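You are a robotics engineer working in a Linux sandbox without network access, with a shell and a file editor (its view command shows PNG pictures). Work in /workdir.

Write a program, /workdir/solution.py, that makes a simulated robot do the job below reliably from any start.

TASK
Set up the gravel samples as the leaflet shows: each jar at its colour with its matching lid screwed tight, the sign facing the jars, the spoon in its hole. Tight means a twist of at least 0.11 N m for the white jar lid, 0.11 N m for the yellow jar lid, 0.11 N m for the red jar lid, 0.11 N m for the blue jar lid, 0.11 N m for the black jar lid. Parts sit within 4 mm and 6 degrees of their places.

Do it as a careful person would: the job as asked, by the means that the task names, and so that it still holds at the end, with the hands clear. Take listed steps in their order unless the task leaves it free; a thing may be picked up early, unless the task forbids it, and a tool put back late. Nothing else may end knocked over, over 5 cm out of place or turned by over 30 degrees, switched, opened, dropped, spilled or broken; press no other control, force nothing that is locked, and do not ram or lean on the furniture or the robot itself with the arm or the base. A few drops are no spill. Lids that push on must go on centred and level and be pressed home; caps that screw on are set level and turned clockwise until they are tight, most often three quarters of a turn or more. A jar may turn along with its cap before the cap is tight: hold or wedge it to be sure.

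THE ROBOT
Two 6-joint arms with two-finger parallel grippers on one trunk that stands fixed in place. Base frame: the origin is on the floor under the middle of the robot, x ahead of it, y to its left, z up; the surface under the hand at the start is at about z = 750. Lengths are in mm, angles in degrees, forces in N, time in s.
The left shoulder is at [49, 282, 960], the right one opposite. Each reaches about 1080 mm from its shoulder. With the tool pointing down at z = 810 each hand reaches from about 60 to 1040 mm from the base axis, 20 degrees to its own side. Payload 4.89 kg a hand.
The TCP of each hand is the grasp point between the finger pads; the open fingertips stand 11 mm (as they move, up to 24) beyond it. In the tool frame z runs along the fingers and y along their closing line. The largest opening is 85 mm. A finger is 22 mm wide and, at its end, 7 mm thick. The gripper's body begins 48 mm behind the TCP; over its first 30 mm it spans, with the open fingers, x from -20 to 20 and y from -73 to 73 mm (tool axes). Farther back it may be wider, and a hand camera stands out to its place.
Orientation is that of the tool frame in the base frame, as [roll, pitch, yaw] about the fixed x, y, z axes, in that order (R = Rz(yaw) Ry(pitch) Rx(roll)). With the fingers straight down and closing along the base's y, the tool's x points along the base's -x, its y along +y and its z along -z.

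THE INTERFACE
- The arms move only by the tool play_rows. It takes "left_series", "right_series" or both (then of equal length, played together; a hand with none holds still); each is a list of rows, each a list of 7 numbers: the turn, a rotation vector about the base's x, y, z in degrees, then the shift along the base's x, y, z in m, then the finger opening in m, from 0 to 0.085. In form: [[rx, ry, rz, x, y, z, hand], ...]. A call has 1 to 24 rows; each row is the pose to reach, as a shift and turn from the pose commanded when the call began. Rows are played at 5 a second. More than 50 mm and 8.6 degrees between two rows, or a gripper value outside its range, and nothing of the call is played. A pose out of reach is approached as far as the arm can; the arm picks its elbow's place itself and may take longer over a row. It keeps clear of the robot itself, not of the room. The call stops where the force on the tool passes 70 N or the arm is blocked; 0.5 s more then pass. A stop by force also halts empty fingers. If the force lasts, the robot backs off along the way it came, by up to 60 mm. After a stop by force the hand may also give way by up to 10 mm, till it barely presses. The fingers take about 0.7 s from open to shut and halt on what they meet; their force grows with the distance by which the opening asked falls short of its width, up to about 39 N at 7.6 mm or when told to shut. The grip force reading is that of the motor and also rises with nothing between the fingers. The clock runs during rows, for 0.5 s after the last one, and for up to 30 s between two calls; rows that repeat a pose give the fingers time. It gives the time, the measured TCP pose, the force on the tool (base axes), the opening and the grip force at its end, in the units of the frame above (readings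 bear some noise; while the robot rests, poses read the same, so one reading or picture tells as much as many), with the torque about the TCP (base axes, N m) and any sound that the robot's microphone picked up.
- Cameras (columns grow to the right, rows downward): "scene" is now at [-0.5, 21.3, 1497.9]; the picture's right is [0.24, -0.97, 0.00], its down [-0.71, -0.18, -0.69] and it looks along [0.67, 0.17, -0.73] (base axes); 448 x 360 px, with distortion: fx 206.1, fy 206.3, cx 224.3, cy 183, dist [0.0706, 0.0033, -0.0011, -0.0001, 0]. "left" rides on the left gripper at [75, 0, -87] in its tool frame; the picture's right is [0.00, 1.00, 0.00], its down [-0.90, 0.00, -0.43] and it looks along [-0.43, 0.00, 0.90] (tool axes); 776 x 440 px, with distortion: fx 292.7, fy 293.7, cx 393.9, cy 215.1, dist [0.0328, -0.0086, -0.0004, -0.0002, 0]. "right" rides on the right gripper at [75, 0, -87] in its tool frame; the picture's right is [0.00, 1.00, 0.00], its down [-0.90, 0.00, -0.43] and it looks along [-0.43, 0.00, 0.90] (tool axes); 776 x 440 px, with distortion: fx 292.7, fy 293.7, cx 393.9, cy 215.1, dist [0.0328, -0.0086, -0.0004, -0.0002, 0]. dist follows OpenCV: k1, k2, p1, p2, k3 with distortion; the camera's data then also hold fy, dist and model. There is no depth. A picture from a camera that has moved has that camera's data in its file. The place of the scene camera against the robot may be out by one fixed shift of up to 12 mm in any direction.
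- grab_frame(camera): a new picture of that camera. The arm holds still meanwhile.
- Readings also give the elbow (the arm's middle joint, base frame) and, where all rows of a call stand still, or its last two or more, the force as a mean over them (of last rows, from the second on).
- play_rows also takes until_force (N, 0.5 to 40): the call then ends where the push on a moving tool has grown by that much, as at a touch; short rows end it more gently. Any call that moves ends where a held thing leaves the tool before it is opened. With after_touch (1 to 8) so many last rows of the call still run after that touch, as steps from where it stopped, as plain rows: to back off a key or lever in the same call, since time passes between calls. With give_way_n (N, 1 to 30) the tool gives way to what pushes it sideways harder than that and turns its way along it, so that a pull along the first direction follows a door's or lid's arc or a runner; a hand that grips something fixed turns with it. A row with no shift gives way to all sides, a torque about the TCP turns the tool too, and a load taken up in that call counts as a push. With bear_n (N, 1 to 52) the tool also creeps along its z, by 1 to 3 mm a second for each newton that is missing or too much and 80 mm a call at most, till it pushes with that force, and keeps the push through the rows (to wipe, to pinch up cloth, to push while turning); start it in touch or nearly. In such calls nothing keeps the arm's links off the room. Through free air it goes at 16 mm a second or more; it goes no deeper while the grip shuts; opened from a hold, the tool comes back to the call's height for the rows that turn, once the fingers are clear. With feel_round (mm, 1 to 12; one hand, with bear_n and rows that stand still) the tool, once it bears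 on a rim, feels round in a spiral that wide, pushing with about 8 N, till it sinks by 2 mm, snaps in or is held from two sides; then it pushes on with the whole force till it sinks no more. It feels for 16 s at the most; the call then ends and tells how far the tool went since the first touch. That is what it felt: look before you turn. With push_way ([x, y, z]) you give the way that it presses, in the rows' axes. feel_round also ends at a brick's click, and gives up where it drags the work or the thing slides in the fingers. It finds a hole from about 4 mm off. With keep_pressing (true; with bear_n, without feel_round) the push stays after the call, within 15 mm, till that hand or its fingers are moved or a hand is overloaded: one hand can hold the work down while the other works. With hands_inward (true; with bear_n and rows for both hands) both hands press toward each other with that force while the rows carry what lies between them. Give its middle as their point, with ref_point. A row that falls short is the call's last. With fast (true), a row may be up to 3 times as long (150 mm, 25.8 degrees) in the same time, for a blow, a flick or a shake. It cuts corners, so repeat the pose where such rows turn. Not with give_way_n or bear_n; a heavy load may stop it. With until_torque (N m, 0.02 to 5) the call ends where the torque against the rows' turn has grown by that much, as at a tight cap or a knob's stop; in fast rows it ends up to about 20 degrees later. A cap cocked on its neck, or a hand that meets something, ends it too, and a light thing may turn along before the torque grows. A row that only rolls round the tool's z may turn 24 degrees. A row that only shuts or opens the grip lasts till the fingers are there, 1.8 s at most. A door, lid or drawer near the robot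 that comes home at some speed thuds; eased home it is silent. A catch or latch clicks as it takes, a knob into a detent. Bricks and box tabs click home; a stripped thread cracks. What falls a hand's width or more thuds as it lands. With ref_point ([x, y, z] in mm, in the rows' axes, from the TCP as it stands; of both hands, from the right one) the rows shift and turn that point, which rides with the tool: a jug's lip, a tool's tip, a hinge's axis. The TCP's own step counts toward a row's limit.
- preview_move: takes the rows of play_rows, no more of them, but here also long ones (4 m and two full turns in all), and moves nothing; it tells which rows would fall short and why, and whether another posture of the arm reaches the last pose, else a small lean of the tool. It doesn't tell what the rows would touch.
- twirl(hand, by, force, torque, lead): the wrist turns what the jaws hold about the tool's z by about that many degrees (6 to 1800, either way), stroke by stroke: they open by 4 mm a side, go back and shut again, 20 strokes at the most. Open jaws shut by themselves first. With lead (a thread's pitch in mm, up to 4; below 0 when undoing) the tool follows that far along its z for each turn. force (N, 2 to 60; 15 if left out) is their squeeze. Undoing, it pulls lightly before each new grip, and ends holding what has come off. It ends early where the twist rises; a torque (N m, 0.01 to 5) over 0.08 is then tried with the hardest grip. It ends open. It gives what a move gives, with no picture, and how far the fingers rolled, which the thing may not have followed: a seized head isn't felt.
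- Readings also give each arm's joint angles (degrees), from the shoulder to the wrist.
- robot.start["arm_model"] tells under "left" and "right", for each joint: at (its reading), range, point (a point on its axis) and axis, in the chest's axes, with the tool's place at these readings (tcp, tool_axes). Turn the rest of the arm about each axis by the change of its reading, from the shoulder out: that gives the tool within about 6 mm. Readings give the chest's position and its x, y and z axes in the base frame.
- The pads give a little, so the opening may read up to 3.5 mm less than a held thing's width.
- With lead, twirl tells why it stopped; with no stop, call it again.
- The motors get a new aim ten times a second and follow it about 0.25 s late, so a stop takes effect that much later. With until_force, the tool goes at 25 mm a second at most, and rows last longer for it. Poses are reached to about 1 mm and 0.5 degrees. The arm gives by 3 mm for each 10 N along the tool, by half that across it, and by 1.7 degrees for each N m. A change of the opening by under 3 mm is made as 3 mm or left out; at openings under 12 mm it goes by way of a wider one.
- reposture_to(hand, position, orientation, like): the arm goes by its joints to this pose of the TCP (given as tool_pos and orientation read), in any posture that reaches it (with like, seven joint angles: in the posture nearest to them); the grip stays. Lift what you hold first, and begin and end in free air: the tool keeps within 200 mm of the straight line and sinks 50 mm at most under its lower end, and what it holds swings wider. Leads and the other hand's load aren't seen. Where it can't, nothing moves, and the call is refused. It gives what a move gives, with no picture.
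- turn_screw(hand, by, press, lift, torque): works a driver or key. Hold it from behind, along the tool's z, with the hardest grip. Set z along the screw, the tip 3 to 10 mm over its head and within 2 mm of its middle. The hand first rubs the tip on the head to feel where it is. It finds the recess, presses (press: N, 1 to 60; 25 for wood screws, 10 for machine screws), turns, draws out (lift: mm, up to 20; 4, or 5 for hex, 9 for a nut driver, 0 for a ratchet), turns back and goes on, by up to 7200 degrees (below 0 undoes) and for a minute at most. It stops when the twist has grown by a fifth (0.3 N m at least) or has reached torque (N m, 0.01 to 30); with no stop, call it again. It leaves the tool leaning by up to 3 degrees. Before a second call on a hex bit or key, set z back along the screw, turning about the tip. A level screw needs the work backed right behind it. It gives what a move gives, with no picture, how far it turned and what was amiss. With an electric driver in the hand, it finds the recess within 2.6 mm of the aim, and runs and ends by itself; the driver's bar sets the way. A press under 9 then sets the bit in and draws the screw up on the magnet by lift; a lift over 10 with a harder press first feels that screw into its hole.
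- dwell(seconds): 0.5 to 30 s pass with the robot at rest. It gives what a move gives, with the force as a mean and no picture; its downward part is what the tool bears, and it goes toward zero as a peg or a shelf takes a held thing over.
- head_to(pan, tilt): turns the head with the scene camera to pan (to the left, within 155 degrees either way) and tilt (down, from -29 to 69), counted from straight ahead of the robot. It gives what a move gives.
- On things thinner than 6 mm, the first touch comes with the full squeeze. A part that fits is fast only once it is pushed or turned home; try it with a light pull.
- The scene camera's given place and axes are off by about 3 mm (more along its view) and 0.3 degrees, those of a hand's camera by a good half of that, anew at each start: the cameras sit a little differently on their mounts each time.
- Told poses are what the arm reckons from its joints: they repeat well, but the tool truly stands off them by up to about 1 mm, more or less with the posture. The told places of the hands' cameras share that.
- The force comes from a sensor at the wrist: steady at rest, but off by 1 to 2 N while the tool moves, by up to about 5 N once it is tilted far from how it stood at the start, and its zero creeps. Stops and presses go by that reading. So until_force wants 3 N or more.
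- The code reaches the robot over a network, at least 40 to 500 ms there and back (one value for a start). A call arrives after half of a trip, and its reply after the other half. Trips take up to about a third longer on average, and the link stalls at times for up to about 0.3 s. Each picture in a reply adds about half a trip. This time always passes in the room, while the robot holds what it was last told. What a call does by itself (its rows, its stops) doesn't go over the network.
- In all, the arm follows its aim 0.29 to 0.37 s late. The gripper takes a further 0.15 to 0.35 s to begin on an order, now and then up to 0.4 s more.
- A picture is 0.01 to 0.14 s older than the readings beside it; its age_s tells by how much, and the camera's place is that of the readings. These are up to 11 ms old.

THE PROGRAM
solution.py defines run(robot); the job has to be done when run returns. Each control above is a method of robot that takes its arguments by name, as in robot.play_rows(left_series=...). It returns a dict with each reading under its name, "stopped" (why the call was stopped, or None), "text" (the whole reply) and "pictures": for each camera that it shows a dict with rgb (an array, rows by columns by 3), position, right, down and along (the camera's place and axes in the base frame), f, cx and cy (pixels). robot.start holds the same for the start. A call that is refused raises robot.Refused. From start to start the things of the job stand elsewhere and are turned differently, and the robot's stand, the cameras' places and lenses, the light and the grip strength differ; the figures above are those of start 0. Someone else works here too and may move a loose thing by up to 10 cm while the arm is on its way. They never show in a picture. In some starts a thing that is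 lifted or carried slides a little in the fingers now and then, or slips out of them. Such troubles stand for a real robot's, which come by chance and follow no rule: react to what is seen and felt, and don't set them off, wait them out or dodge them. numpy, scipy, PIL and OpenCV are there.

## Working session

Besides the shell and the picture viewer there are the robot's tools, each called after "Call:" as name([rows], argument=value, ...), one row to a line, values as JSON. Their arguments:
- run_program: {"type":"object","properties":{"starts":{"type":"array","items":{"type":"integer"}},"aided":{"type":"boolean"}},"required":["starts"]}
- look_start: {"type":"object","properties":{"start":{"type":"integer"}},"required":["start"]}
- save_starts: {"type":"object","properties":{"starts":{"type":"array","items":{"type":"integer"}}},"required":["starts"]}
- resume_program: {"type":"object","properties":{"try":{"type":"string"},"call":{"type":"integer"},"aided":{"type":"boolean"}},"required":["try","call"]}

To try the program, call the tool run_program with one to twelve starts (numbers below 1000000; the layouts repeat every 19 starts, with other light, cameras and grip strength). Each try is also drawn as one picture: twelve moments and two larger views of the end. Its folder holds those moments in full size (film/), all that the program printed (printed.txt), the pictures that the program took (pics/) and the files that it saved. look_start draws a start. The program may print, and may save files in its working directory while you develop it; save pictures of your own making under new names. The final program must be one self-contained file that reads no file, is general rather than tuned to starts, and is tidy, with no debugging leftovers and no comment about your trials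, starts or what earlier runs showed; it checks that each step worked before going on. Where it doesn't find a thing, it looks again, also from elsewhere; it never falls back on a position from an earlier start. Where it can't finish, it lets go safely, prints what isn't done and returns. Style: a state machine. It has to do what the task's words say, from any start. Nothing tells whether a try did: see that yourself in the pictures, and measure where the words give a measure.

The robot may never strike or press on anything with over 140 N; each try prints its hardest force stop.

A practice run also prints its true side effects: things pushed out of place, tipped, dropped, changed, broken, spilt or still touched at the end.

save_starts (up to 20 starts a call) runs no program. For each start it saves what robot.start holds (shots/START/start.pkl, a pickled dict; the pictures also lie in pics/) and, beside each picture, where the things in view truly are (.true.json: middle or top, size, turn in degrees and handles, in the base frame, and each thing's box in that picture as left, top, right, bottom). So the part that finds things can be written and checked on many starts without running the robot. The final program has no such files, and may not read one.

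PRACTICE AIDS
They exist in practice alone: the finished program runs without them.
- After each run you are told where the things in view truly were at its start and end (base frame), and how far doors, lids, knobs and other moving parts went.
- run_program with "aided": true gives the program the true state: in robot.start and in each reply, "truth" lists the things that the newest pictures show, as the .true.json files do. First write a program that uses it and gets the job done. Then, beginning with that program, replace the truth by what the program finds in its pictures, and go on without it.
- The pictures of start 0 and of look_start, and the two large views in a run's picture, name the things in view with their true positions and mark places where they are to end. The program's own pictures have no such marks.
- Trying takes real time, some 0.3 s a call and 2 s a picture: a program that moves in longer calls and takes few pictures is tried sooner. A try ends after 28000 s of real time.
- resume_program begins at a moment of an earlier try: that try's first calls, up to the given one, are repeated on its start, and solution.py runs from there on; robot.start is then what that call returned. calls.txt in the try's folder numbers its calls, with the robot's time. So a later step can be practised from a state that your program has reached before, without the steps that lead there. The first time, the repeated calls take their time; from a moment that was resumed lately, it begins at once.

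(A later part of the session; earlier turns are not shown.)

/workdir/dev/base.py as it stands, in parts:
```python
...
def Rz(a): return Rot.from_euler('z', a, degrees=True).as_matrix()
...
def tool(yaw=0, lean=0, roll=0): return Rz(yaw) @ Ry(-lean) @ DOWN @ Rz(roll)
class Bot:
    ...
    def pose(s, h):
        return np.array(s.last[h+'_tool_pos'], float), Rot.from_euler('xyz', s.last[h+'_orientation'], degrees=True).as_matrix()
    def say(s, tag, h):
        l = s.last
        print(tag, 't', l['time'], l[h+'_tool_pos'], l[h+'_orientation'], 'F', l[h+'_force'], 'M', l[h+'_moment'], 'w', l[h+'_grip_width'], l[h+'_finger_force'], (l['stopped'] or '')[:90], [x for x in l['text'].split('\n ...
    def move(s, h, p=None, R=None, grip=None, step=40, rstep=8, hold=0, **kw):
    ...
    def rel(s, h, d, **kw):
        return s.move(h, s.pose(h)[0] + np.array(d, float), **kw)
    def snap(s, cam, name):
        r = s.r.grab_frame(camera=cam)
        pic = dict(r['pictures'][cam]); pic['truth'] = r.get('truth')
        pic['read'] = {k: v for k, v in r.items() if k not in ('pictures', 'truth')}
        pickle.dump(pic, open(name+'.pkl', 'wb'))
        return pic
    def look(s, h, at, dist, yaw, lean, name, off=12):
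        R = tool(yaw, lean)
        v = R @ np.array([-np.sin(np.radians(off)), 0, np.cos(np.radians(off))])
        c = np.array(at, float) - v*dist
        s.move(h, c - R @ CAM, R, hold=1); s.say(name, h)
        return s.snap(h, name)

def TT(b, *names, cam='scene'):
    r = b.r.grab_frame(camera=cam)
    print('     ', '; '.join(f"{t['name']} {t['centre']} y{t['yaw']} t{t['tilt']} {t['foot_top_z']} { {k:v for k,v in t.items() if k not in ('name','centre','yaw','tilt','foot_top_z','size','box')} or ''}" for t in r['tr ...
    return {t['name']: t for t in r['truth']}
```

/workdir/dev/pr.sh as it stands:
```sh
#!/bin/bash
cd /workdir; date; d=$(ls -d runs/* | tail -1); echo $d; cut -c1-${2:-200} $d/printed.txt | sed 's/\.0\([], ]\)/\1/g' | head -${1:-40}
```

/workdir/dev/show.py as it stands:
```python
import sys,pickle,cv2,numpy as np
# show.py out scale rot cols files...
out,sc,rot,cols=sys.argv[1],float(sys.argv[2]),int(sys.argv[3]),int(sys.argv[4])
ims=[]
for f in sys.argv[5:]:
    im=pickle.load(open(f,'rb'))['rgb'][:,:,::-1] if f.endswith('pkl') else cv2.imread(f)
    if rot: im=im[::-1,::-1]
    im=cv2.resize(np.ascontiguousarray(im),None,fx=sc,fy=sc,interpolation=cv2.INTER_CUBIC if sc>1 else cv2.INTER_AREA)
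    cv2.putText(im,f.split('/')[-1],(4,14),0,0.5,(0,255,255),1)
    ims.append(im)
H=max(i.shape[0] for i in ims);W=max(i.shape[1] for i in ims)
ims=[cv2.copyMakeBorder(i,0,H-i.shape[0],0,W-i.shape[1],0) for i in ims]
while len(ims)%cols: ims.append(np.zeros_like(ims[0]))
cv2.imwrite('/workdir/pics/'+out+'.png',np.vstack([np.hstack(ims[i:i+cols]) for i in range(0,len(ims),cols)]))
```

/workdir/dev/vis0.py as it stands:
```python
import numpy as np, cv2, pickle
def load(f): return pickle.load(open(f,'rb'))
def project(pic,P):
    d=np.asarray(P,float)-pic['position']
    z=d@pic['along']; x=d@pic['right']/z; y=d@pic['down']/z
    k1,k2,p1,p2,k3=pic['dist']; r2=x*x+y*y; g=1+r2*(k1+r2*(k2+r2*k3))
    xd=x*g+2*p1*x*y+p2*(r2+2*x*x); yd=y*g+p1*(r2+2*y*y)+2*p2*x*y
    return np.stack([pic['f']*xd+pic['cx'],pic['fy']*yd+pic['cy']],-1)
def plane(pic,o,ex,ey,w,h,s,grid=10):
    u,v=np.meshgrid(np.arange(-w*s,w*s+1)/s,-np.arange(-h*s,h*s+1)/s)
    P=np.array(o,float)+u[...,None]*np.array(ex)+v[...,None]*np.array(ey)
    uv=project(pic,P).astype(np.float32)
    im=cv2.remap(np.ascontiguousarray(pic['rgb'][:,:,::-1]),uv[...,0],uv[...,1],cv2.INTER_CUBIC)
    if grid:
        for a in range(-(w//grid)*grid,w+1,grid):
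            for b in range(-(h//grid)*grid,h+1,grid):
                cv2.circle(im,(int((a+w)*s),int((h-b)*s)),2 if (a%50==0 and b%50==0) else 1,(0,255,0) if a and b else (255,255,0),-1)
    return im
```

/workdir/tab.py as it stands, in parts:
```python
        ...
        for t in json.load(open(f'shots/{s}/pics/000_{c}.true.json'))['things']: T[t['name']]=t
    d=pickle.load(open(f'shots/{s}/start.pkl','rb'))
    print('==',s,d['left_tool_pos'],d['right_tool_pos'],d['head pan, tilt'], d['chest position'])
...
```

Call:
resume_program(try="004_start0", call=64, aided=true)

```text
start 0: the program ran to its end; ended at 154 s after 41 calls; force stops 0; side effects: sample lid red is still touched; picture: runs/007_start0/film.png
truly, at the start (base frame, mm): wooden sample stand middle [695.0, 45.0, 764.0], turned -4.0 degrees; white gravel jar middle [728.0, 270.0, 789.0], turned -85.0 degrees; yellow gravel jar middle [592.0, 394.0, 789.0], turned -85.0 degrees; red gravel jar middle [660.0, 332.0, 789.0], turned -85.0 degrees; blue gravel jar middle [605.0, 258.0, 789.0], turned -85.0 degrees; black gravel jar middle [715.0, 405.0, 789.0], turned -85.0 degrees; gravel sign middle [751.0, -150.0, 816.0], turned -90.0 degrees; green sample spoon middle [745.0, -252.0, 806.0], turned -90.0 degrees; white jar lid middle [602.0, -170.0, 761.0], turned -90.0 degrees; yellow jar lid middle [602.0, -238.0, 761.0], turned -90.0 degrees; red jar lid middle [670.0, -205.0, 761.0], turned -90.0 degrees; blue jar lid middle [670.0, -130.0, 761.0], turned -90.0 degrees; black jar lid middle [602.0, -102.0, 761.0], turned -90.0 degrees; lid tray middle [670.0, -170.0, 760.0], turned -90.0 degrees; tare key middle [844.0, -315.0, 777.0], slid to -0.0 (shut 0.0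, open 2.0); on/off key middle [853.0, -287.0, 777.0], slid to -0.0 (shut 0.0, open 2.0)
truly, at the end (base frame, mm): wooden sample stand middle [634.0, 84.0, 764.0], turned -50.0 degrees; white gravel jar middle [728.0, 270.0, 789.0], turned -85.0 degrees; yellow gravel jar middle [592.0, 394.0, 789.0], turned -85.0 degrees; red gravel jar middle [631.0, 80.0, 793.0], turned -121.0 degrees; blue gravel jar middle [661.0, 44.0, 793.0], turned -135.0 degrees; black gravel jar middle [715.0, 405.0, 789.0], turned -85.0 degrees; gravel sign middle [749.0, -150.0, 816.0], turned -90.0 degrees; green sample spoon middle [745.0, -252.0, 806.0], turned -90.0 degrees; white jar lid middle [602.0, -170.0, 761.0], turned -90.0 degrees; yellow jar lid middle [602.0, -238.0, 761.0], turned -90.0 degrees; red jar lid middle [631.0, 81.0, 825.0], turned 93.0 degrees; blue jar lid middle [670.0, -130.0, 761.0], turned -90.0 degrees; black jar lid middle [602.0, -102.0, 761.0], turned -90.0 degrees; jar tray middle [660.0, 332.0, 756.0], turned -85.0 degrees; lid tray middle [670.0, -170.0, 760.0], turned -90.0 degrees; gravel sample leaflet middle [960.0, 205.0, 883.0], turned -90.0 degrees
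truly, parts that move: tare key slides from 0 (shut) to 2 (open) mm: -0 at the start, -0 to -0 on the way, -0 at the end; on/off key slides from 0 (shut) to 2 (open) mm: -0 at the start, -0 to -0 on the way, -0 at the end
 831.0] 
back t 125.5 [630.5, 79.8, 841.3] [179.9, -0.2, 169.9] F [0.3, 0.8, 0.2] M [-0.02, 0.1, -0.01] w 40.8 37.8  []
turn7 t 127.0 [631.5, 81.0, 838.8] [179.8, -0.2, 90.3] F [-0.7, 1.2, 21.5] M [-0.12, 0.09, 0.2] w 40.4 36.0  []
      red gravel jar [631.0, 80.0, 793.0] y131.0 t0 [758.0, 828.0] ; red jar lid [631.0, 80.0, 825.0] y-15.0 t0 [818.0, 831.0] 
back t 131.4 [630.7, 79.9, 841.1] [-179.9, -0.1, 169.9] F [0.4, 0.8, -0.3] M [-0.06, 0.1, 0.0] w 40.8 37.4  []
turn8 t 133.0 [631.6, 80.8, 837.9] [179.7, -0.4, 90.7] F [-0.5, 0.6, 20.4] M [-0.05, 0.07, 0.15] w 40.8 37.2  []
      red gravel jar [632.0, 80.0, 793.0] y54.0 t0 [758.0, 828.0] ; red jar lid [632.0, 80.0, 825.0] y-92.0 t0 [818.0, 831.0] 
back t 137.0 [630.6, 80.1, 841.7] [179.8, -0.1, 169.9] F [0.1, 0.1, 0.2] M [0.03, 0.05, -0.02] w 40.4 38.0  []
turn9 t 139.0 [631.6, 81.3, 839.0] [179.9, -0.4, 90.4] F [-3.2, -0.3, 25.3] M [-0.13, 0.18, 0.19] w 40.0 36.4  []
      red gravel jar [631.0, 81.0, 793.0] y-20.0 t0 [758.0, 828.0] ; red jar lid [631.0, 81.0, 825.0] y-166.0 t0 [818.0, 831.0] 
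back t 143.0 [630.3, 79.9, 839.1] [-179.9, 0.0, 170.1] F [0.2, 0.3, 0.0] M [-0.01, 0.04, 0.0] w 40.8 37.0  []
turn10 t 144.5 [631.6, 81.0, 835.8] [179.8, -0.4, 90.5] F [0.6, 0.4, 19.9] M [0.01, 0.12, 0.15] w 40.8 36.7  []
      red gravel jar [631.0, 80.0, 793.0] y-99.0 t0 [758.0, 828.0] ; red jar lid [631.0, 80.0, 825.0] y115.0 t0 [818.0, 831.0] 
back t 148.7 [631.0, 79.8, 842.5] [-179.9, -0.2, 170.0] F [-0.3, 0.6, 0.1] M [-0.05, 0.0, 0.01] w 40.8 35.2  []
None
more0 t 149.9 [631.5, 80.7, 841.3] [179.8, 0.2, 162.2] F [-1.3, -1.0, 18.5] M [-0.11, 0.11, 0.04] w 40.8 35.4  []
      red gravel jar [631.0, 80.0, 793.0] y-105.0 t0 [758.0, 828.0] ; red jar lid [631.0, 80.0, 825.0] y109.0 t0 [818.0, 831.0] 
more1 t 151.3 [631.6, 80.6, 836.9] [179.7, 0.0, 154.3] F [0.7, -0.4, 18.3] M [-0.07, 0.03, 0.1] w 40.8 33.6  []
      red gravel jar [631.0, 80.0, 793.0] y-107.0 t0 [758.0, 828.0] ; red jar lid [631.0, 80.0, 825.0] y108.0 t0 [818.0, 831.0] 
more2 t 152.7 [631.6, 80.9, 835.8] [179.9, 0.1, 146.2] F [0.3, -0.2, 21.7] M [-0.02, 0.06, 0.09] w 40.8 33.6  []
      red gravel jar [631.0, 80.0, 793.0] y-114.0 t0 [758.0, 828.0] ; red jar lid [631.0, 80.0, 825.0] y101.0 t0 [818.0, 831.0] 
more3 t 154.1 [631.5, 80.8, 835.7] [179.6, 0.0, 138.4] F [-0.2, -1.4, 25.8] M [-0.08, 0.07, 0.15] w 40.8 33.3  []
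      red gravel jar [631.0, 80.0, 793.0] y-121.0 t0 [758.0, 828.0] ; red jar lid [631.0, 80.0, 825.0] y93.0 t0 [818.0, 831.0]
```

```bash
/workdir/dev/pr.sh 30
```

```text
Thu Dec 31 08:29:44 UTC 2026
runs/007_start0
turn0 t 88.7 [630.9, 80.8, 848] [180, -0.2, 90.1] F [0.6, 1.8, 8.2] M [-0.04, 0.01, 0.02] w 40.8 37.7  []
      red gravel jar [631, 81, 793] y-149 t1 [758, 829] ; red jar lid [631, 80, 829] y180 t1 [822, 836] 
back t 92.7 [630.7, 79.6, 842.8] [-180, -0.1, 169.9] F [0.1, 0.4, 0.6] M [0.01, 0.08, 0.02] w 40.4 35.9  []
turn1 t 94.3 [630.7, 80.2, 842] [-179.9, -0.1, 90] F [1.1, 0, 8] M [-0.06, 0.13, 0.03] w 40.4 35.7  []
      red gravel jar [631, 80, 793] y-151 t0 [758, 828] ; red jar lid [631, 80, 828] y100 t0 [821, 835] 
back t 98.1 [630.8, 80.3, 842.8] [-180, 0, 170.3] F [0.7, 0.9, 0.2] M [-0.09, 0.12, -0.01] w 40.8 36  []
turn2 t 99.8 [631.1, 80.6, 842.2] [179.9, -0.4, 90] F [-0.8, 1.7, 10.2] M [-0.09, 0.25, 0.03] w 40.8 36.1  []
      red gravel jar [631, 80, 793] y-153 t0 [758, 828] ; red jar lid [631, 80, 827] y20 t0 [820, 834] 
back t 103.7 [630.7, 80.1, 841.9] [179.9, -0.1, 170] F [0.3, 0.3, 0.3] M [0.03, 0.1, -0.01] w 40.8 36  []
turn3 t 105.3 [631.4, 80.6, 841.1] [-179.9, -0.2, 89.9] F [-0.3, -0.4, 7.7] M [-0.04, 0.09, 0.02] w 40.8 36.1  []
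      red gravel jar [631, 80, 793] y-155 t0 [758, 828] ; red jar lid [631, 80, 827] y-60 t0 [820, 834] 
back t 109.1 [630.3, 79.9, 842.4] [-180, -0.3, 170.1] F [0.2, 0.5, -0.1] M [-0.05, 0.07, 0.02] w 40.4 37  []
turn4 t 110.8 [631, 80.6, 841.6] [-180, -0.3, 90.1] F [-1.9, 1, 9.9] M [-0.02, 0.12, 0.02] w 40.4 37.2  []
      red gravel jar [631, 80, 793] y-155 t0 [758, 828] ; red jar lid [631, 80, 826] y-141 t0 [819, 833] 
back t 115 [631.1, 79.8, 841.9] [179.9, -0.3, 170.1] F [0.3, 0.4, 0.1] M [0, 0.08, 0] w 40.4 34.9  []
turn5 t 116.5 [631.4, 80.3, 838.4] [179.8, -0.2, 90] F [-1.3, -2.2, 19.9] M [0, 0.13, 0.03] w 40.8 33.8  []
      red gravel jar [631, 80, 793] y-157 t0 [758, 828] ; red jar lid [631, 80, 825] y138 t0 [818, 832] 
back t 120.3 [630.9, 80.2, 842.2] [-179.8, -0.1, 170.1] F [0.2, 0.2, 0] M [-0.01, 0.05, -0.01] w 40.8 37.3  []
turn6 t 121.9 [631.4, 80.9, 839.5] [179.6, -0.3, 90.4] F [-0.4, -0.4, 20.6] M [-0.14, 0.18, 0.14] w 40.8 37.5  []
      red gravel jar [631, 80, 793] y-166 t0 [758, 828] ; red jar lid [631, 80, 825] y58 t0 [818, 831] 
back t 125.5 [630.5, 79.8, 841.3] [179.9, -0.2, 169.9] F [0.3, 0.8, 0.2] M [-0.02, 0.1, -0.01] w 40.8 37.8  []
turn7 t 127 [631.5, 81, 838.8] [179.8, -0.2, 90.3] F [-0.7, 1.2, 21.5] M [-0.12, 0.09, 0.2] w 40.4 36  []
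      red gravel jar [631, 80, 793] y131 t0 [758, 828] ; red jar lid [631, 80, 825] y-15 t0 [818, 831] 
back t 131.4 [630.7, 79.9, 841.1] [-179.9, -0.1, 169.9] F [0.4, 0.8, -0.3] M [-0.06, 0.1, 0] w 40.8 37.4  []
turn8 t 133 [631.6, 80.8, 837.9] [179.7, -0.4, 90.7] F [-0.5, 0.6, 20.4] M [-0.05, 0.07, 0.15] w 40.8 37.2  []
      red gravel jar [632, 80, 793] y54 t0 [758, 828] ; red jar lid [632, 80, 825] y-92 t0 [818, 831] 
back t 137 [630.6, 80.1, 841.7] [179.8, -0.1, 169.9] F [0.1, 0.1, 0.2] M [0.03, 0.05, -0.02] w 40.4 38  []
turn9 t 139 [631.6, 81.3, 839] [179.9, -0.4, 90.4] F [-3.2, -0.3, 25.3] M [-0.13, 0.18, 0.19] w 40 36.4  []
      red gravel jar [631, 81, 793] y-20 t0 [758, 828] ; red jar lid [631, 81, 825] y-166 t0 [818, 831] 
back t 143 [630.3, 79.9, 839.1] [-179.9, 0, 170.1] F [0.2, 0.3, 0] M [-0.01, 0.04, 0] w 40.8 37  []
```

```bash
cd /workdir; cat >> dev/vis0.py <<'E'
import json
def truth(s):
    T={}
    for c in ['scene','left','right']:
        for t in json.load(open(f'/workdir/shots/{s}/pics/000_{c}.true.json'))['things']: T[t['name']]=t
    return T
E
python3 - <<'E'
import sys; sys.path.insert(0,'dev')
from vis0 import *
ims=[]
for s in range(19):
    d=load(f'shots/{s}/start.pkl')
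    im=plane(d['pictures']['scene'],[800,50,750],[0,-1,0],[1,0,0],500,320,0.48,0)
    def px(x,y): return (int((50-y+500)*.48),int((800+320-x)*.48))
    for y in (420,-420): cv2.circle(im,px(60,y),int(900*.48),(0,255,255),1)
    for x in range(500,900,100): cv2.line(im,px(x,-420),px(x,-450),(0,0,255),1); cv2.putText(im,str(x),px(x,-360),0,.35,(0,0,255))
    cv2.putText(im,str(s),(5,20),0,.7,(0,0,255),2)
    ims.append(im)
    T=truth(s); lt=T['lid tray']['centre']
    xs=np.arange(450,800.); P=np.stack(np.broadcast_arrays(xs[:,None],lt[1]-np.arange(130,200,5.)[None],750.),-1)
    uv=project(d['pictures']['scene'],P).astype(np.float32)
    g=np.median(cv2.remap(d['pictures']['scene']['rgb'],uv[...,0],uv[...,1],1)[...,0],1)
    print(s, 'edge',xs[np.argmin(np.convolve(np.gradient(np.log(g+5)),np.ones(9),'same'))], lt, d['pictures']['left']['f'],d['pictures']['left']['rgb'].shape,d['pictures']['scene']['f'])
ims.append(ims[0]*0)
cv2.imwrite('pics/a.png',np.vstack([np.hstack(ims[i:i+4]) for i in range(0,20,4)]))
E
```

```text
0 edge 506.0 [670.0, -170.0, 760.0] 292.7 (440, 776, 3) 206.1
1 edge 655.0 [805.0, -318.0, 760.0] 292.7 (440, 776, 3) 198.6
2 edge 607.0 [752.0, -299.0, 760.0] 292.7 (440, 776, 3) 181.9
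3 edge 649.0 [806.0, -276.0, 760.0] 292.7 (440, 776, 3) 186.7
4 edge 694.0 [865.0, -156.0, 760.0] 292.7 (440, 776, 3) 188.6
5 edge 613.0 [764.0, -286.0, 760.0] 292.7 (440, 776, 3) 158.5
6 edge 601.0 [770.0, -270.0, 760.0] 292.7 (440, 776, 3) 184.7
7 edge 597.0 [770.0, -120.0, 760.0] 292.7 (440, 776, 3) 211.1
8 edge 606.0 [762.0, -120.0, 760.0] 292.7 (440, 776, 3) 156.0
9 edge 652.0 [820.0, -170.0, 760.0] 292.7 (440, 776, 3) 167.6
10 edge 652.0 [813.0, -220.0, 760.0] 292.7 (440, 776, 3) 171.1
11 edge 638.0 [807.0, -176.0, 760.0] 292.7 (440, 776, 3) 213.9
12 edge 611.0 [750.0, -286.0, 760.0] 292.7 (440, 776, 3) 164.4
13 edge 654.0 [813.0, -136.0, 760.0] 292.7 (440, 776, 3) 210.8
14 edge 641.0 [820.0, -120.0, 760.0] 292.7 (440, 776, 3) 191.1
15 edge 558.0 [702.0, -200.0, 760.0] 292.7 (440, 776, 3) 175.3
16 edge 490.0 [654.0, -233.0, 760.0] 292.7 (440, 776, 3) 180.4
17 edge 562.0 [701.0, -343.0, 760.0] 292.7 (440, 776, 3) 178.8
18 edge 589.0 [755.0, -326.0, 760.0] 292.7 (440, 776, 3) 198.8
```

View /workdir/pics/a.png

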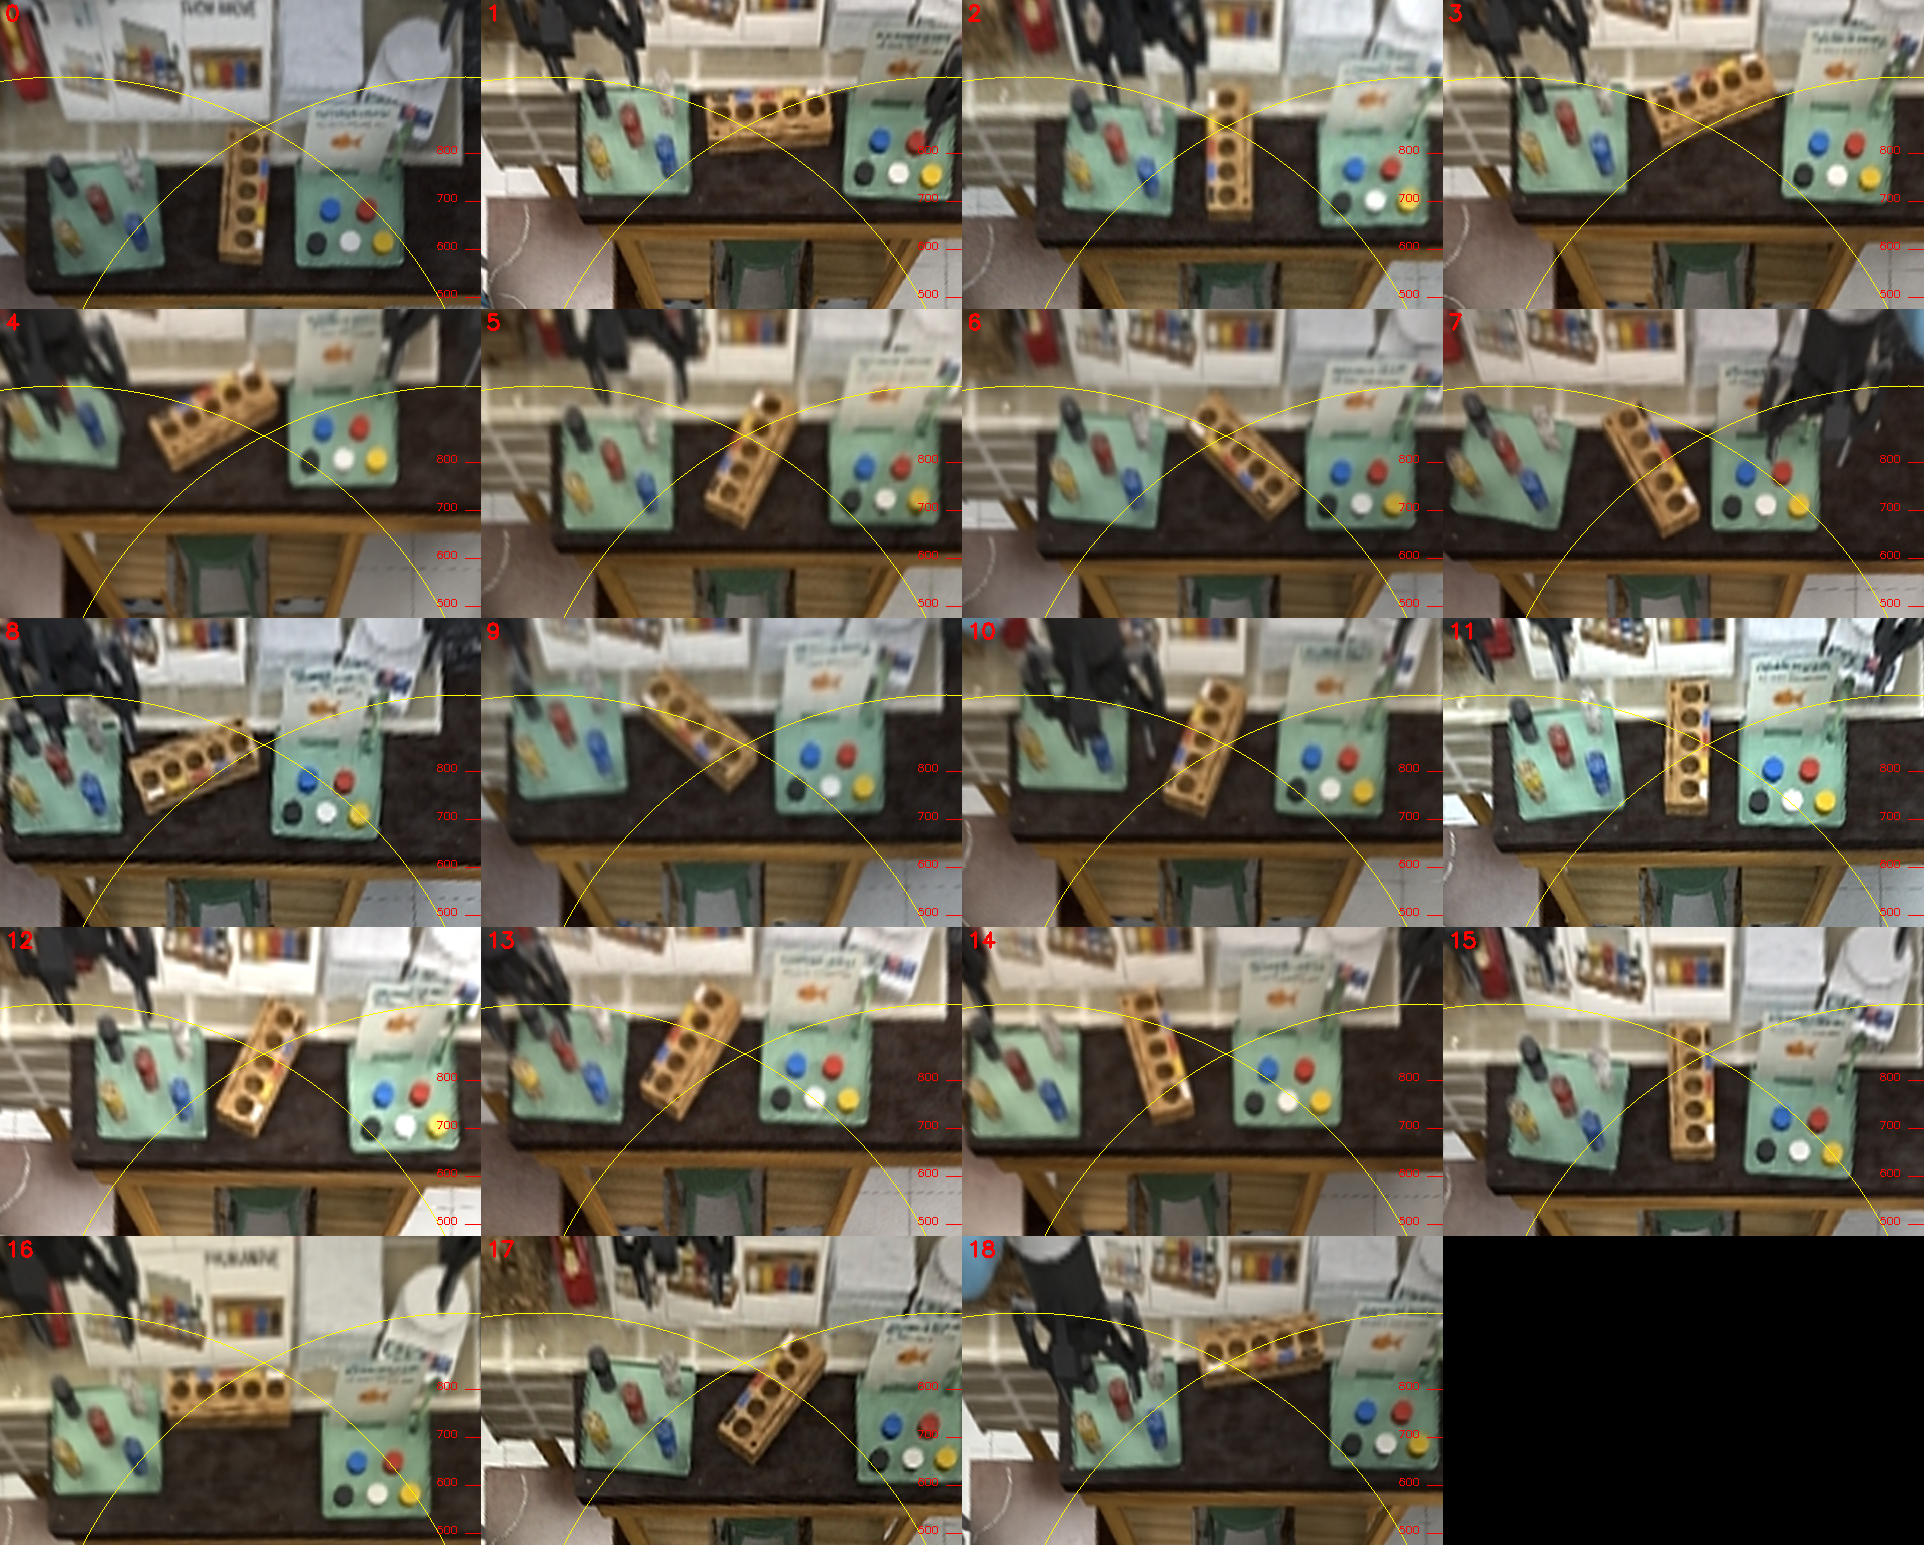

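```bash
cd /workdir; cat > dev/reach.py <<'E'
import sys; sys.path.insert(0,'/workdir/dev')
from vis0 import *
from base import *
class Arm:
    def __init__(s, m, chest):
        P=np.array(m['point'])+chest; A=np.array(m['axis']); n=A[1]
        flat=lambda v: np.linalg.norm(v-n*(v@n))
        s.base=P[0]; s.side=(P[5]-P[0])@n; s.upper=flat(P[3]-P[1]); s.fore=flat(P[4]-P[3])
        tcp=np.array(m['tcp'])+chest; z=np.array(m['tool_axes'])[2]
        s.hand=(tcp-P[5])@z; s.wrist=flat(tcp-s.hand*z-P[5]); s.side=(tcp-s.hand*z-P[0])@n
    def slack(s,p,z):
        W=np.asarray(p,float)-s.hand*np.asarray(z)-s.base
        r=np.hypot(W[...,0],W[...,1]); a=np.arctan2(W[...,1],W[...,0])-np.arcsin(s.side/r)
        out=np.sqrt(r*r-s.side**2); zo=z[0]*np.cos(a)+z[1]*np.sin(a); k=np.hypot(zo,z[2])
        return s.upper+s.fore-np.hypot(out+s.wrist*z[2]/k, W[...,2]-s.wrist*zo/k)
if __name__=='__main__':
  edge=[515,665,615,665,715,615,615,615,615,665,665,665,615,665,665,565,515,565,615]
  D=np.array([0,0,-1.])
  for s in range(19):
    d=load(f'/workdir/shots/{s}/start.pkl'); T=truth(s)
    L,R=[Arm(d['arm_model'][h],d['chest position']) for h in('left','right')]
    if s==0: print(vars(L),vars(R))
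    st=T['wooden sample stand']; trays=[(T['lid tray']['centre'],T['lid tray']['yaw']),(T['red gravel jar']['centre'],T['red gravel jar']['yaw'])]
    res=[]
    for over in (0,15):
      best=(-99,)
      X,Y=np.meshgrid(np.arange(edge[s],950,4.),np.arange(-200,300,4.)); C=np.stack([X,Y],-1).reshape(-1,2)
      for yaw in range(-180,180,3):
        M=Rz(yaw)[:2,:2]
        out=np.array([[x,y] for x in np.linspace(-125,125,26) for y in(-44,44)]+[[x,y] for x in(-125,125) for y in np.linspace(-44,44,9)])@M.T
        Q=C[:,None]+out; ok=Q[...,0].min(1)>edge[s]-over
        for c,a in trays: ok&=(np.abs((Q-c[:2])@Rz(a)[:2,:2]).max(-1)>118).all(1)
        Cc=C[ok]
        if not len(Cc): continue
        def sl(arm,pts):
            pts=np.array(pts,float); P=np.concatenate([Cc[:,None]+pts[:,:2]@M.T,np.broadcast_to(pts[:,2:],(len(Cc),len(pts),1))],-1); return arm.slack(P,D).min(1)
        m=np.minimum(sl(L,[[-96,-6,895],[96,-6,895]]),sl(R,[[-96,-6,865],[96,-6,865],[0,32,900],[108,32,880]]))
        i=m.argmax()
        if m[i]>best[0]: best=(round(m[i]),Cc[i],yaw)
      res.append(best)
    c=st['centre']; sg=T['gravel sign']['centre']; sp=T['green sample spoon']['centre']
    print(s,res,'| stand grip L/R',round(L.slack([c[0],c[1],810],D)),round(R.slack([c[0],c[1],810],D)),'sign',round(R.slack([sg[0]+3,sg[1],905],D)),'spoon',round(R.slack([sp[0],sp[1],885],D)),'jars',round(min(L.slack([*T[k+' gravel jar']['centre'][:2],850],D) for k in('white','black'))))
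E
python3 dev/reach.py
```

```text
{'base': array([ 59.8, 420.1, 960. ]), 'side': np.float64(-134.03931606779253), 'upper': np.float64(424.9885233399135), 'fore': np.float64(392.0284424674489), 'hand': np.float64(241.98164999999995), 'wrist': np.float64(99.99827038431391)} {'base': array([  59.8, -419.9,  960. ]), 'side': np.float64(133.95731842409916), 'upper': np.float64(424.95508837300093), 'fore': np.float64(391.9987750458906), 'hand': np.float64(242.02263999999985), 'wrist': np.float64(99.94905237830838)}
0 [(141, array([631.,  76.]), 129), (152, array([619.,  72.]), 132)] | stand grip L/R 185 135 sign 157 spoon 201 jars 230
1 [(68, array([717., -20.]), -93), (80, array([701., -20.]), -93)] | stand grip L/R 5 49 sign 65 spoon 93 jars 57
2 [(107, array([667., -16.]), -93), (119, array([651., -16.]), -93)] | stand grip L/R 86 89 sign 114 spoon 138 jars 92
3 [(81, array([713.,   4.]), -90), (93, array([697.,   4.]), -90)] | stand grip L/R -19 -8 sign 57 spoon 89 jars 65
4 [(-8, array([767.,  88.]), -87), (4, array([751.,  88.]), -87)] | stand grip L/R 38 -60 sign -28 spoon 10 jars -7
5 [(119, array([663.,   4.]), -90), (131, array([647.,   4.]), -90)] | stand grip L/R 79 95 sign 100 spoon 127 jars 127
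6 [(119, array([663.,   4.]), -90), (131, array([647.,   4.]), -90)] | stand grip L/R 57 84 sign 92 spoon 120 jars 101
7 [(39, array([667., 124.]), -87), (50, array([651., 124.]), -87)] | stand grip L/R 144 29 sign 48 spoon 94 jars 116
8 [(38, array([731., 124.]), 129), (49, array([715., 124.]), 129)] | stand grip L/R 146 -4 sign 56 spoon 105 jars 141
9 [(37, array([717.,  76.]), -87), (49, array([701.,  76.]), -87)] | stand grip L/R 47 -45 sign 19 spoon 57 jars 39
10 [(66, array([717.,  32.]), -87), (78, array([701.,  32.]), -87)] | stand grip L/R 60 23 sign 39 spoon 77 jars 30
11 [(-6, array([793.,  60.]), 144), (16, array([773.,  64.]), 138)] | stand grip L/R 46 8 sign 32 spoon 73 jars 53
12 [(107, array([667., -16.]), -93), (119, array([651., -16.]), -93)] | stand grip L/R 75 69 sign 113 spoon 137 jars 100
13 [(13, array([717., 112.]), -87), (24, array([701., 112.]), -87)] | stand grip L/R 84 -28 sign 15 spoon 61 jars 90
14 [(4, array([717., 124.]), -87), (16, array([701., 124.]), -87)] | stand grip L/R 92 -49 sign 3 spoon 46 jars 115
15 [(91, array([681.,  44.]), -51), (104, array([665.,  44.]), -51)] | stand grip L/R 124 97 sign 138 spoon 183 jars 166
16 [(188, array([567.,  12.]), -87), (199, array([551.,  12.]), -87)] | stand grip L/R 117 46 sign 191 spoon 228 jars 187
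17 [(140, array([617., -20.]), -93), (151, array([601., -20.]), -93)] | stand grip L/R 76 136 sign 170 spoon 189 jars 145
18 [(91, array([667., -40.]), -93), (103, array([651., -40.]), -93)] | stand grip L/R -33 28 sign 116 spoon 139 jars 106
```

```bash
cd /workdir; cat > dev/e4.py <<'E'
def run(robot):
    b = Bot(robot); h = 'right'
    b.move(h, grip=55, hold=2); b.rel(h, [0,0,110])
    T = TT(b, 'stand', 'sign', 'spoon', 'red')
    st = T['wooden sample stand']; S = lambda x,y,z: np.r_[(np.array(st['centre']) + Rz(st['yaw']) @ [x,y,0])[:2], z]
    b.move(h, [640,-60,960], tool(0), grip=41, hold=1); b.say('r', h)
    b.move('left', [600,330,1000], tool(-90, 30))
    b.look('left', [630,-60,1010], 260, -90, 78, 'hand0')
    b.move(h, R=tool(90), hold=1); b.say('r', h); b.snap('left', 'hand1')
    b.move(h, [640,-250,1000], tool(90))
    b.move('left', [650,250,1000], tool(-50, 50))
    b.look('left', [661,44,800], 170, -20, 52, 'jarside0')
    b.rel('left', [0,0,80])
    b.look('left', [605,258,790], 150, -20, 58, 'jarside1', off=0)
    b.move('left', [560,330,1000], tool(-30, 30))
    sg = T['gravel sign']['centre']
    b.move(h, [sg[0], sg[1], 930], tool(90, 20), grip=30, hold=1); b.snap(h, 'sg0')
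    b.move(h, [747, sg[1], 868], tool(90, 20), step=15, hold=1); b.say('at sign', h); b.snap(h, 'sg1')
    b.move(h, grip=0, hold=2); b.say('grip', h); TT(b, 'sign')
    b.rel(h, [0,0,90], step=20, hold=1); b.say('lift', h); b.snap(h, 'sg2')
    b.move(h, S(0,32,958), tool(st['yaw']+180, 20), hold=1)
    b.move(h, S(0,32,897), tool(st['yaw']+180, 20), hold=1); b.say('over', h); b.snap(h, 'sg3'); b.snap('left', 'sg3l'); TT(b, 'sign')
    b.move(h, S(0,32,865), tool(st['yaw']+180, 20), step=3, until_force=5); b.say('in', h); TT(b, 'sign')
    if b.pose(h)[0][2] > 880:
        b.move(h, hold=3, bear_n=8, feel_round=4, push_way=[0,0,-1]); b.say('feel', h); print(b.last['stopped']); TT(b, 'sign', 'stand')
    b.move(h, grip=25, hold=2); b.rel(h, [0,0,70]); TT(b, 'sign', 'stand')
    sp = T['green sample spoon']['centre']
    b.move(h, [sp[0], sp[1], 940], tool(90, 20), grip=40)
    b.move(h, [sp[0], sp[1], 900], tool(90, 20), hold=1); b.snap(h, 'sp0')
    b.move(h, [sp[0], sp[1], 843], tool(90, 20), step=15, hold=1); b.say('at spoon', h); b.snap(h, 'sp1')
    b.move(h, grip=0, hold=2); b.say('grip', h); TT(b, 'spoon', cam=h)
    b.rel(h, [0,0,90], step=20, hold=1); b.say('lift', h); b.snap(h, 'sp2'); TT(b, 'spoon', cam=h)
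    b.move(h, S(108,32,935), tool(st['yaw']+180, 20), hold=1)
    b.move(h, S(108,32,872), tool(st['yaw']+180, 20), hold=1); b.say('over', h); b.snap(h, 'sp3'); TT(b, 'spoon', cam=h)
    b.move(h, S(108,32,840), tool(st['yaw']+180, 20), step=3, until_force=4); b.say('in', h); TT(b, 'spoon', cam=h)
    if b.pose(h)[0][2] > 855:
        b.move(h, hold=3, bear_n=6, feel_round=5, push_way=[0,0,-1]); b.say('feel', h); print(b.last['stopped']); TT(b, 'spoon', 'stand', cam=h)
    b.snap(h, 'sp4')
    b.move(h, grip=25, hold=2); b.rel(h, [0,0,70]); TT(b, 'spoon', 'sign', cam=h); b.snap(h, 'sp5')
E
cat dev/base.py dev/e4.py > solution.py
```

```text
(no output)
```

Call:
resume_program(try="004_start0", call=64, aided=true)

```text
start 0: the program ran to its end; ended at 156 s after 56 calls; force stops 0; side effects: none; picture: runs/008_start0/film.png
truly, at the start (base frame, mm): wooden sample stand middle [695.0, 45.0, 764.0], turned -4.0 degrees; white gravel jar middle [728.0, 270.0, 789.0], turned -85.0 degrees; yellow gravel jar middle [592.0, 394.0, 789.0], turned -85.0 degrees; red gravel jar middle [660.0, 332.0, 789.0], turned -85.0 degrees; blue gravel jar middle [605.0, 258.0, 789.0], turned -85.0 degrees; black gravel jar middle [715.0, 405.0, 789.0], turned -85.0 degrees; gravel sign middle [751.0, -150.0, 816.0], turned -90.0 degrees; green sample spoon middle [745.0, -252.0, 806.0], turned -90.0 degrees; white jar lid middle [602.0, -170.0, 761.0], turned -90.0 degrees; yellow jar lid middle [602.0, -238.0, 761.0], turned -90.0 degrees; red jar lid middle [670.0, -205.0, 761.0], turned -90.0 degrees; blue jar lid middle [670.0, -130.0, 761.0], turned -90.0 degrees; black jar lid middle [602.0, -102.0, 761.0], turned -90.0 degrees; lid tray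 middle [670.0, -170.0, 760.0], turned -90.0 degrees; tare key middle [844.0, -315.0, 777.0], slid to -0.0 (shut 0.0, open 2.0); on/off key middle [853.0, -287.0, 777.0], slid to -0.0 (shut 0.0, open 2.0)
truly, at the end (base frame, mm): wooden sample stand middle [634.0, 84.0, 764.0], turned -50.0 degrees; white gravel jar middle [728.0, 270.0, 789.0], turned -85.0 degrees; yellow gravel jar middle [592.0, 394.0, 789.0], turned -85.0 degrees; red gravel jar middle [629.0, 80.0, 793.0], turned -134.0 degrees; blue gravel jar middle [661.0, 44.0, 793.0], turned -135.0 degrees; black gravel jar middle [715.0, 405.0, 789.0], turned -85.0 degrees; gravel sign middle [661.0, 107.0, 820.0], turned -50.0 degrees; green sample spoon middle [727.0, 22.0, 810.0], turned -50.0 degrees; white jar lid middle [601.0, -175.0, 761.0], turned -88.0 degrees; yellow jar lid middle [603.0, -243.0, 761.0], turned -88.0 degrees; red jar lid middle [629.0, 80.0, 829.0], turned -100.0 degrees; blue jar lid middle [668.0, -133.0, 761.0], turned -88.0 degrees; black jar lid middle [599.0, -107.0, 761.0], turned -89.0 degrees; lid tray middle [668.0, -173.0, 760.0], turned -88.0 degrees; jar tray middle [660.0, 332.0, 756.0], turned -85.0 degrees; gravel sample leaflet middle [960.0, 205.0, 883.0], turned -90.0 degrees
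truly, parts that move: tare key slides from 0 (shut) to 2 (open) mm: -0 at the start, -0 to -0 on the way, -0 at the end; on/off key slides from 0 (shut) to 2 (open) mm: -0 at the start, -0 to -0 on the way, -0 at the end
99.3, 1064.6] [-179.5, 77.7, 90.3] F [-2.0, -1.5, 2.8] M [0.43, -0.19, 0.27] w 55.6 0.0  []
r t 101.5 [640.4, -60.1, 959.6] [179.8, 0.0, -90.1] F [0.4, 0.5, 0.2] M [-0.06, 0.08, 0.01] w 40.8 0.0  []
jarside0 t 108.2 [625.1, 56.5, 879.4] [180.0, 51.9, 160.0] F [-0.7, -2.8, 0.5] M [0.33, -0.08, 0.3] w 55.6 0.0  []
jarside1 t 111.8 [590.9, 262.8, 886.9] [179.8, 58.0, 159.7] F [-1.1, -3.1, 0.9] M [0.33, -0.08, 0.38] w 55.6 0.0  []
at sign t 117.9 [747.5, -150.3, 868.3] [179.8, 20.0, -89.9] F [0.3, -0.2, 0.5] M [0.04, 0.08, 0.01] w 30.0 0.1  []
grip t 120.2 [747.2, -150.2, 868.4] [179.6, 19.9, -89.9] F [-0.8, -0.5, 0.6] M [0.07, 0.12, 0.04] w 2.8 34.1  []
      gravel sign [746.0, -150.0, 817.0] y-90.0 t1 [754.0, 879.0] 
lift t 122.4 [746.8, -150.4, 958.2] [179.7, 19.9, -90.0] F [0.1, 0.1, -0.4] M [0.0, 0.06, -0.03] w 2.8 33.6  []
over t 126.4 [658.9, 105.0, 896.8] [-179.8, 20.1, -49.8] F [-0.3, -1.2, 0.0] M [0.16, -0.01, -0.04] w 2.8 33.9  []
      gravel sign [658.0, 105.0, 845.0] y-50.0 t0 [782.0, 908.0] 
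in t 130.2 [659.2, 104.3, 872.5] [-179.8, 20.0, -49.8] F [0.1, -0.3, 0.4] M [0.07, -0.01, 0.0] w 2.8 33.1 stopped in row 11 (right hand): the force on the tool changed by as much as was asked; the []
      gravel sign [658.0, 105.0, 821.0] y-50.0 t0 [758.0, 883.0] 
      wooden sample stand [634.0, 84.0, 764.0] y-50.0 t0 [750.0, 778.0] ; gravel sign [661.0, 107.0, 820.0] y-50.0 t4 [758.0, 883.0] 
at spoon t 139.8 [745.9, -252.3, 843.7] [-180.0, 19.9, -89.9] F [-0.2, 0.0, 0.9] M [-0.02, -0.01, -0.01] w 40.0 0.1  []
grip t 142.1 [746.0, -252.3, 843.9] [-179.9, 19.9, -90.3] F [0.8, 0.0, 0.7] M [-0.02, -0.02, 0.01] w 8.8 39.8  []
      green sample spoon [746.0, -251.0, 806.0] y-90.0 t0 [754.0, 857.0] 
lift t 144.4 [745.8, -252.4, 933.8] [-180.0, 19.9, -90.4] F [0.2, -0.1, -0.7] M [0.06, 0.06, 0.0] w 8.8 39.1  []
      green sample spoon [745.0, -251.0, 895.0] y-90.0 t0 [844.0, 947.0] 
over t 148.7 [728.1, 21.3, 872.4] [-179.5, 20.0, -49.7] F [0.3, -0.5, 0.3] M [0.08, 0.07, 0.01] w 8.8 38.4  []
      green sample spoon [727.0, 22.0, 834.0] y-50.0 t0 [782.0, 886.0] 
in t 152.1 [728.4, 22.1, 847.9] [179.8, 19.8, -50.0] F [0.1, -0.8, 0.8] M [0.1, 0.02, -0.04] w 8.8 39.1 stopped in row 11 (right hand): the force on the tool changed by as much as was asked; the []
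      green sample spoon [727.0, 22.0, 810.0] y-50.0 t0 [758.0, 861.0] 
      gravel sign [661.0, 107.0, 820.0] y-50.0 t4 [758.0, 883.0] ; green sample spoon [727.0, 22.0, 810.0] y-50.0 t0 [758.0, 861.0]
```

```bash
/workdir/dev/pr.sh 18 250; cd /workdir; R=$(ls -d runs/* | tail -1); python3 dev/show.py a 0.8 1 3 $R/{hand0,hand1,jarside0,jarside1,sg0,sg3,sg3l,sp0,sp2,sp3,sp4,sp5}.pkl
```

```text
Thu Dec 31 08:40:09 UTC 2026
runs/008_start0
      wooden sample stand [634, 84, 764] y-50 t0 [750, 778] ; red gravel jar [629, 80, 793] y-134 t0 [758, 828] ; gravel sign [749, -150, 816] y-90 t6 [754, 879] ; green sample spoon [745, -252, 806] y-90 t
r t 92.3 [640.1, -60.2, 960.5] [-180, -0.2, 180] F [0.6, 0.9, 0.1] M [-0.12, 0.11, 0] w 40.8 0  []
hand0 t 97.8 [629.7, 99.3, 1064.6] [-179.5, 77.7, 90.3] F [-2, -1.5, 2.8] M [0.43, -0.19, 0.27] w 55.6 0  []
r t 101.5 [640.4, -60.1, 959.6] [179.8, 0, -90.1] F [0.4, 0.5, 0.2] M [-0.06, 0.08, 0.01] w 40.8 0  []
jarside0 t 108.2 [625.1, 56.5, 879.4] [180, 51.9, 160] F [-0.7, -2.8, 0.5] M [0.33, -0.08, 0.3] w 55.6 0  []
jarside1 t 111.8 [590.9, 262.8, 886.9] [179.8, 58, 159.7] F [-1.1, -3.1, 0.9] M [0.33, -0.08, 0.38] w 55.6 0  []
at sign t 117.9 [747.5, -150.3, 868.3] [179.8, 20, -89.9] F [0.3, -0.2, 0.5] M [0.04, 0.08, 0.01] w 30 0.1  []
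grip t 120.2 [747.2, -150.2, 868.4] [179.6, 19.9, -89.9] F [-0.8, -0.5, 0.6] M [0.07, 0.12, 0.04] w 2.8 34.1  []
      gravel sign [746, -150, 817] y-90 t1 [754, 879] 
lift t 122.4 [746.8, -150.4, 958.2] [179.7, 19.9, -90] F [0.1, 0.1, -0.4] M [0, 0.06, -0.03] w 2.8 33.6  []
over t 126.4 [658.9, 105, 896.8] [-179.8, 20.1, -49.8] F [-0.3, -1.2, 0] M [0.16, -0.01, -0.04] w 2.8 33.9  []
      gravel sign [658, 105, 845] y-50 t0 [782, 908] 
in t 130.2 [659.2, 104.3, 872.5] [-179.8, 20, -49.8] F [0.1, -0.3, 0.4] M [0.07, -0.01, 0] w 2.8 33.1 stopped in row 11 (right hand): the force on the tool changed by as much as was asked; the []
      gravel sign [658, 105, 821] y-50 t0 [758, 883] 
      wooden sample stand [634, 84, 764] y-50 t0 [750, 778] ; gravel sign [661, 107, 820] y-50 t4 [758, 883] 
at spoon t 139.8 [745.9, -252.3, 843.7] [-180, 19.9, -89.9] F [-0.2, 0, 0.9] M [-0.02, -0.01, -0.01] w 40 0.1  []
grip t 142.1 [746, -252.3, 843.9] [-179.9, 19.9, -90.3] F [0.8, 0, 0.7] M [-0.02, -0.02, 0.01] w 8.8 39.8  []
      green sample spoon [746, -251, 806] y-90 t0 [754, 857] 
```

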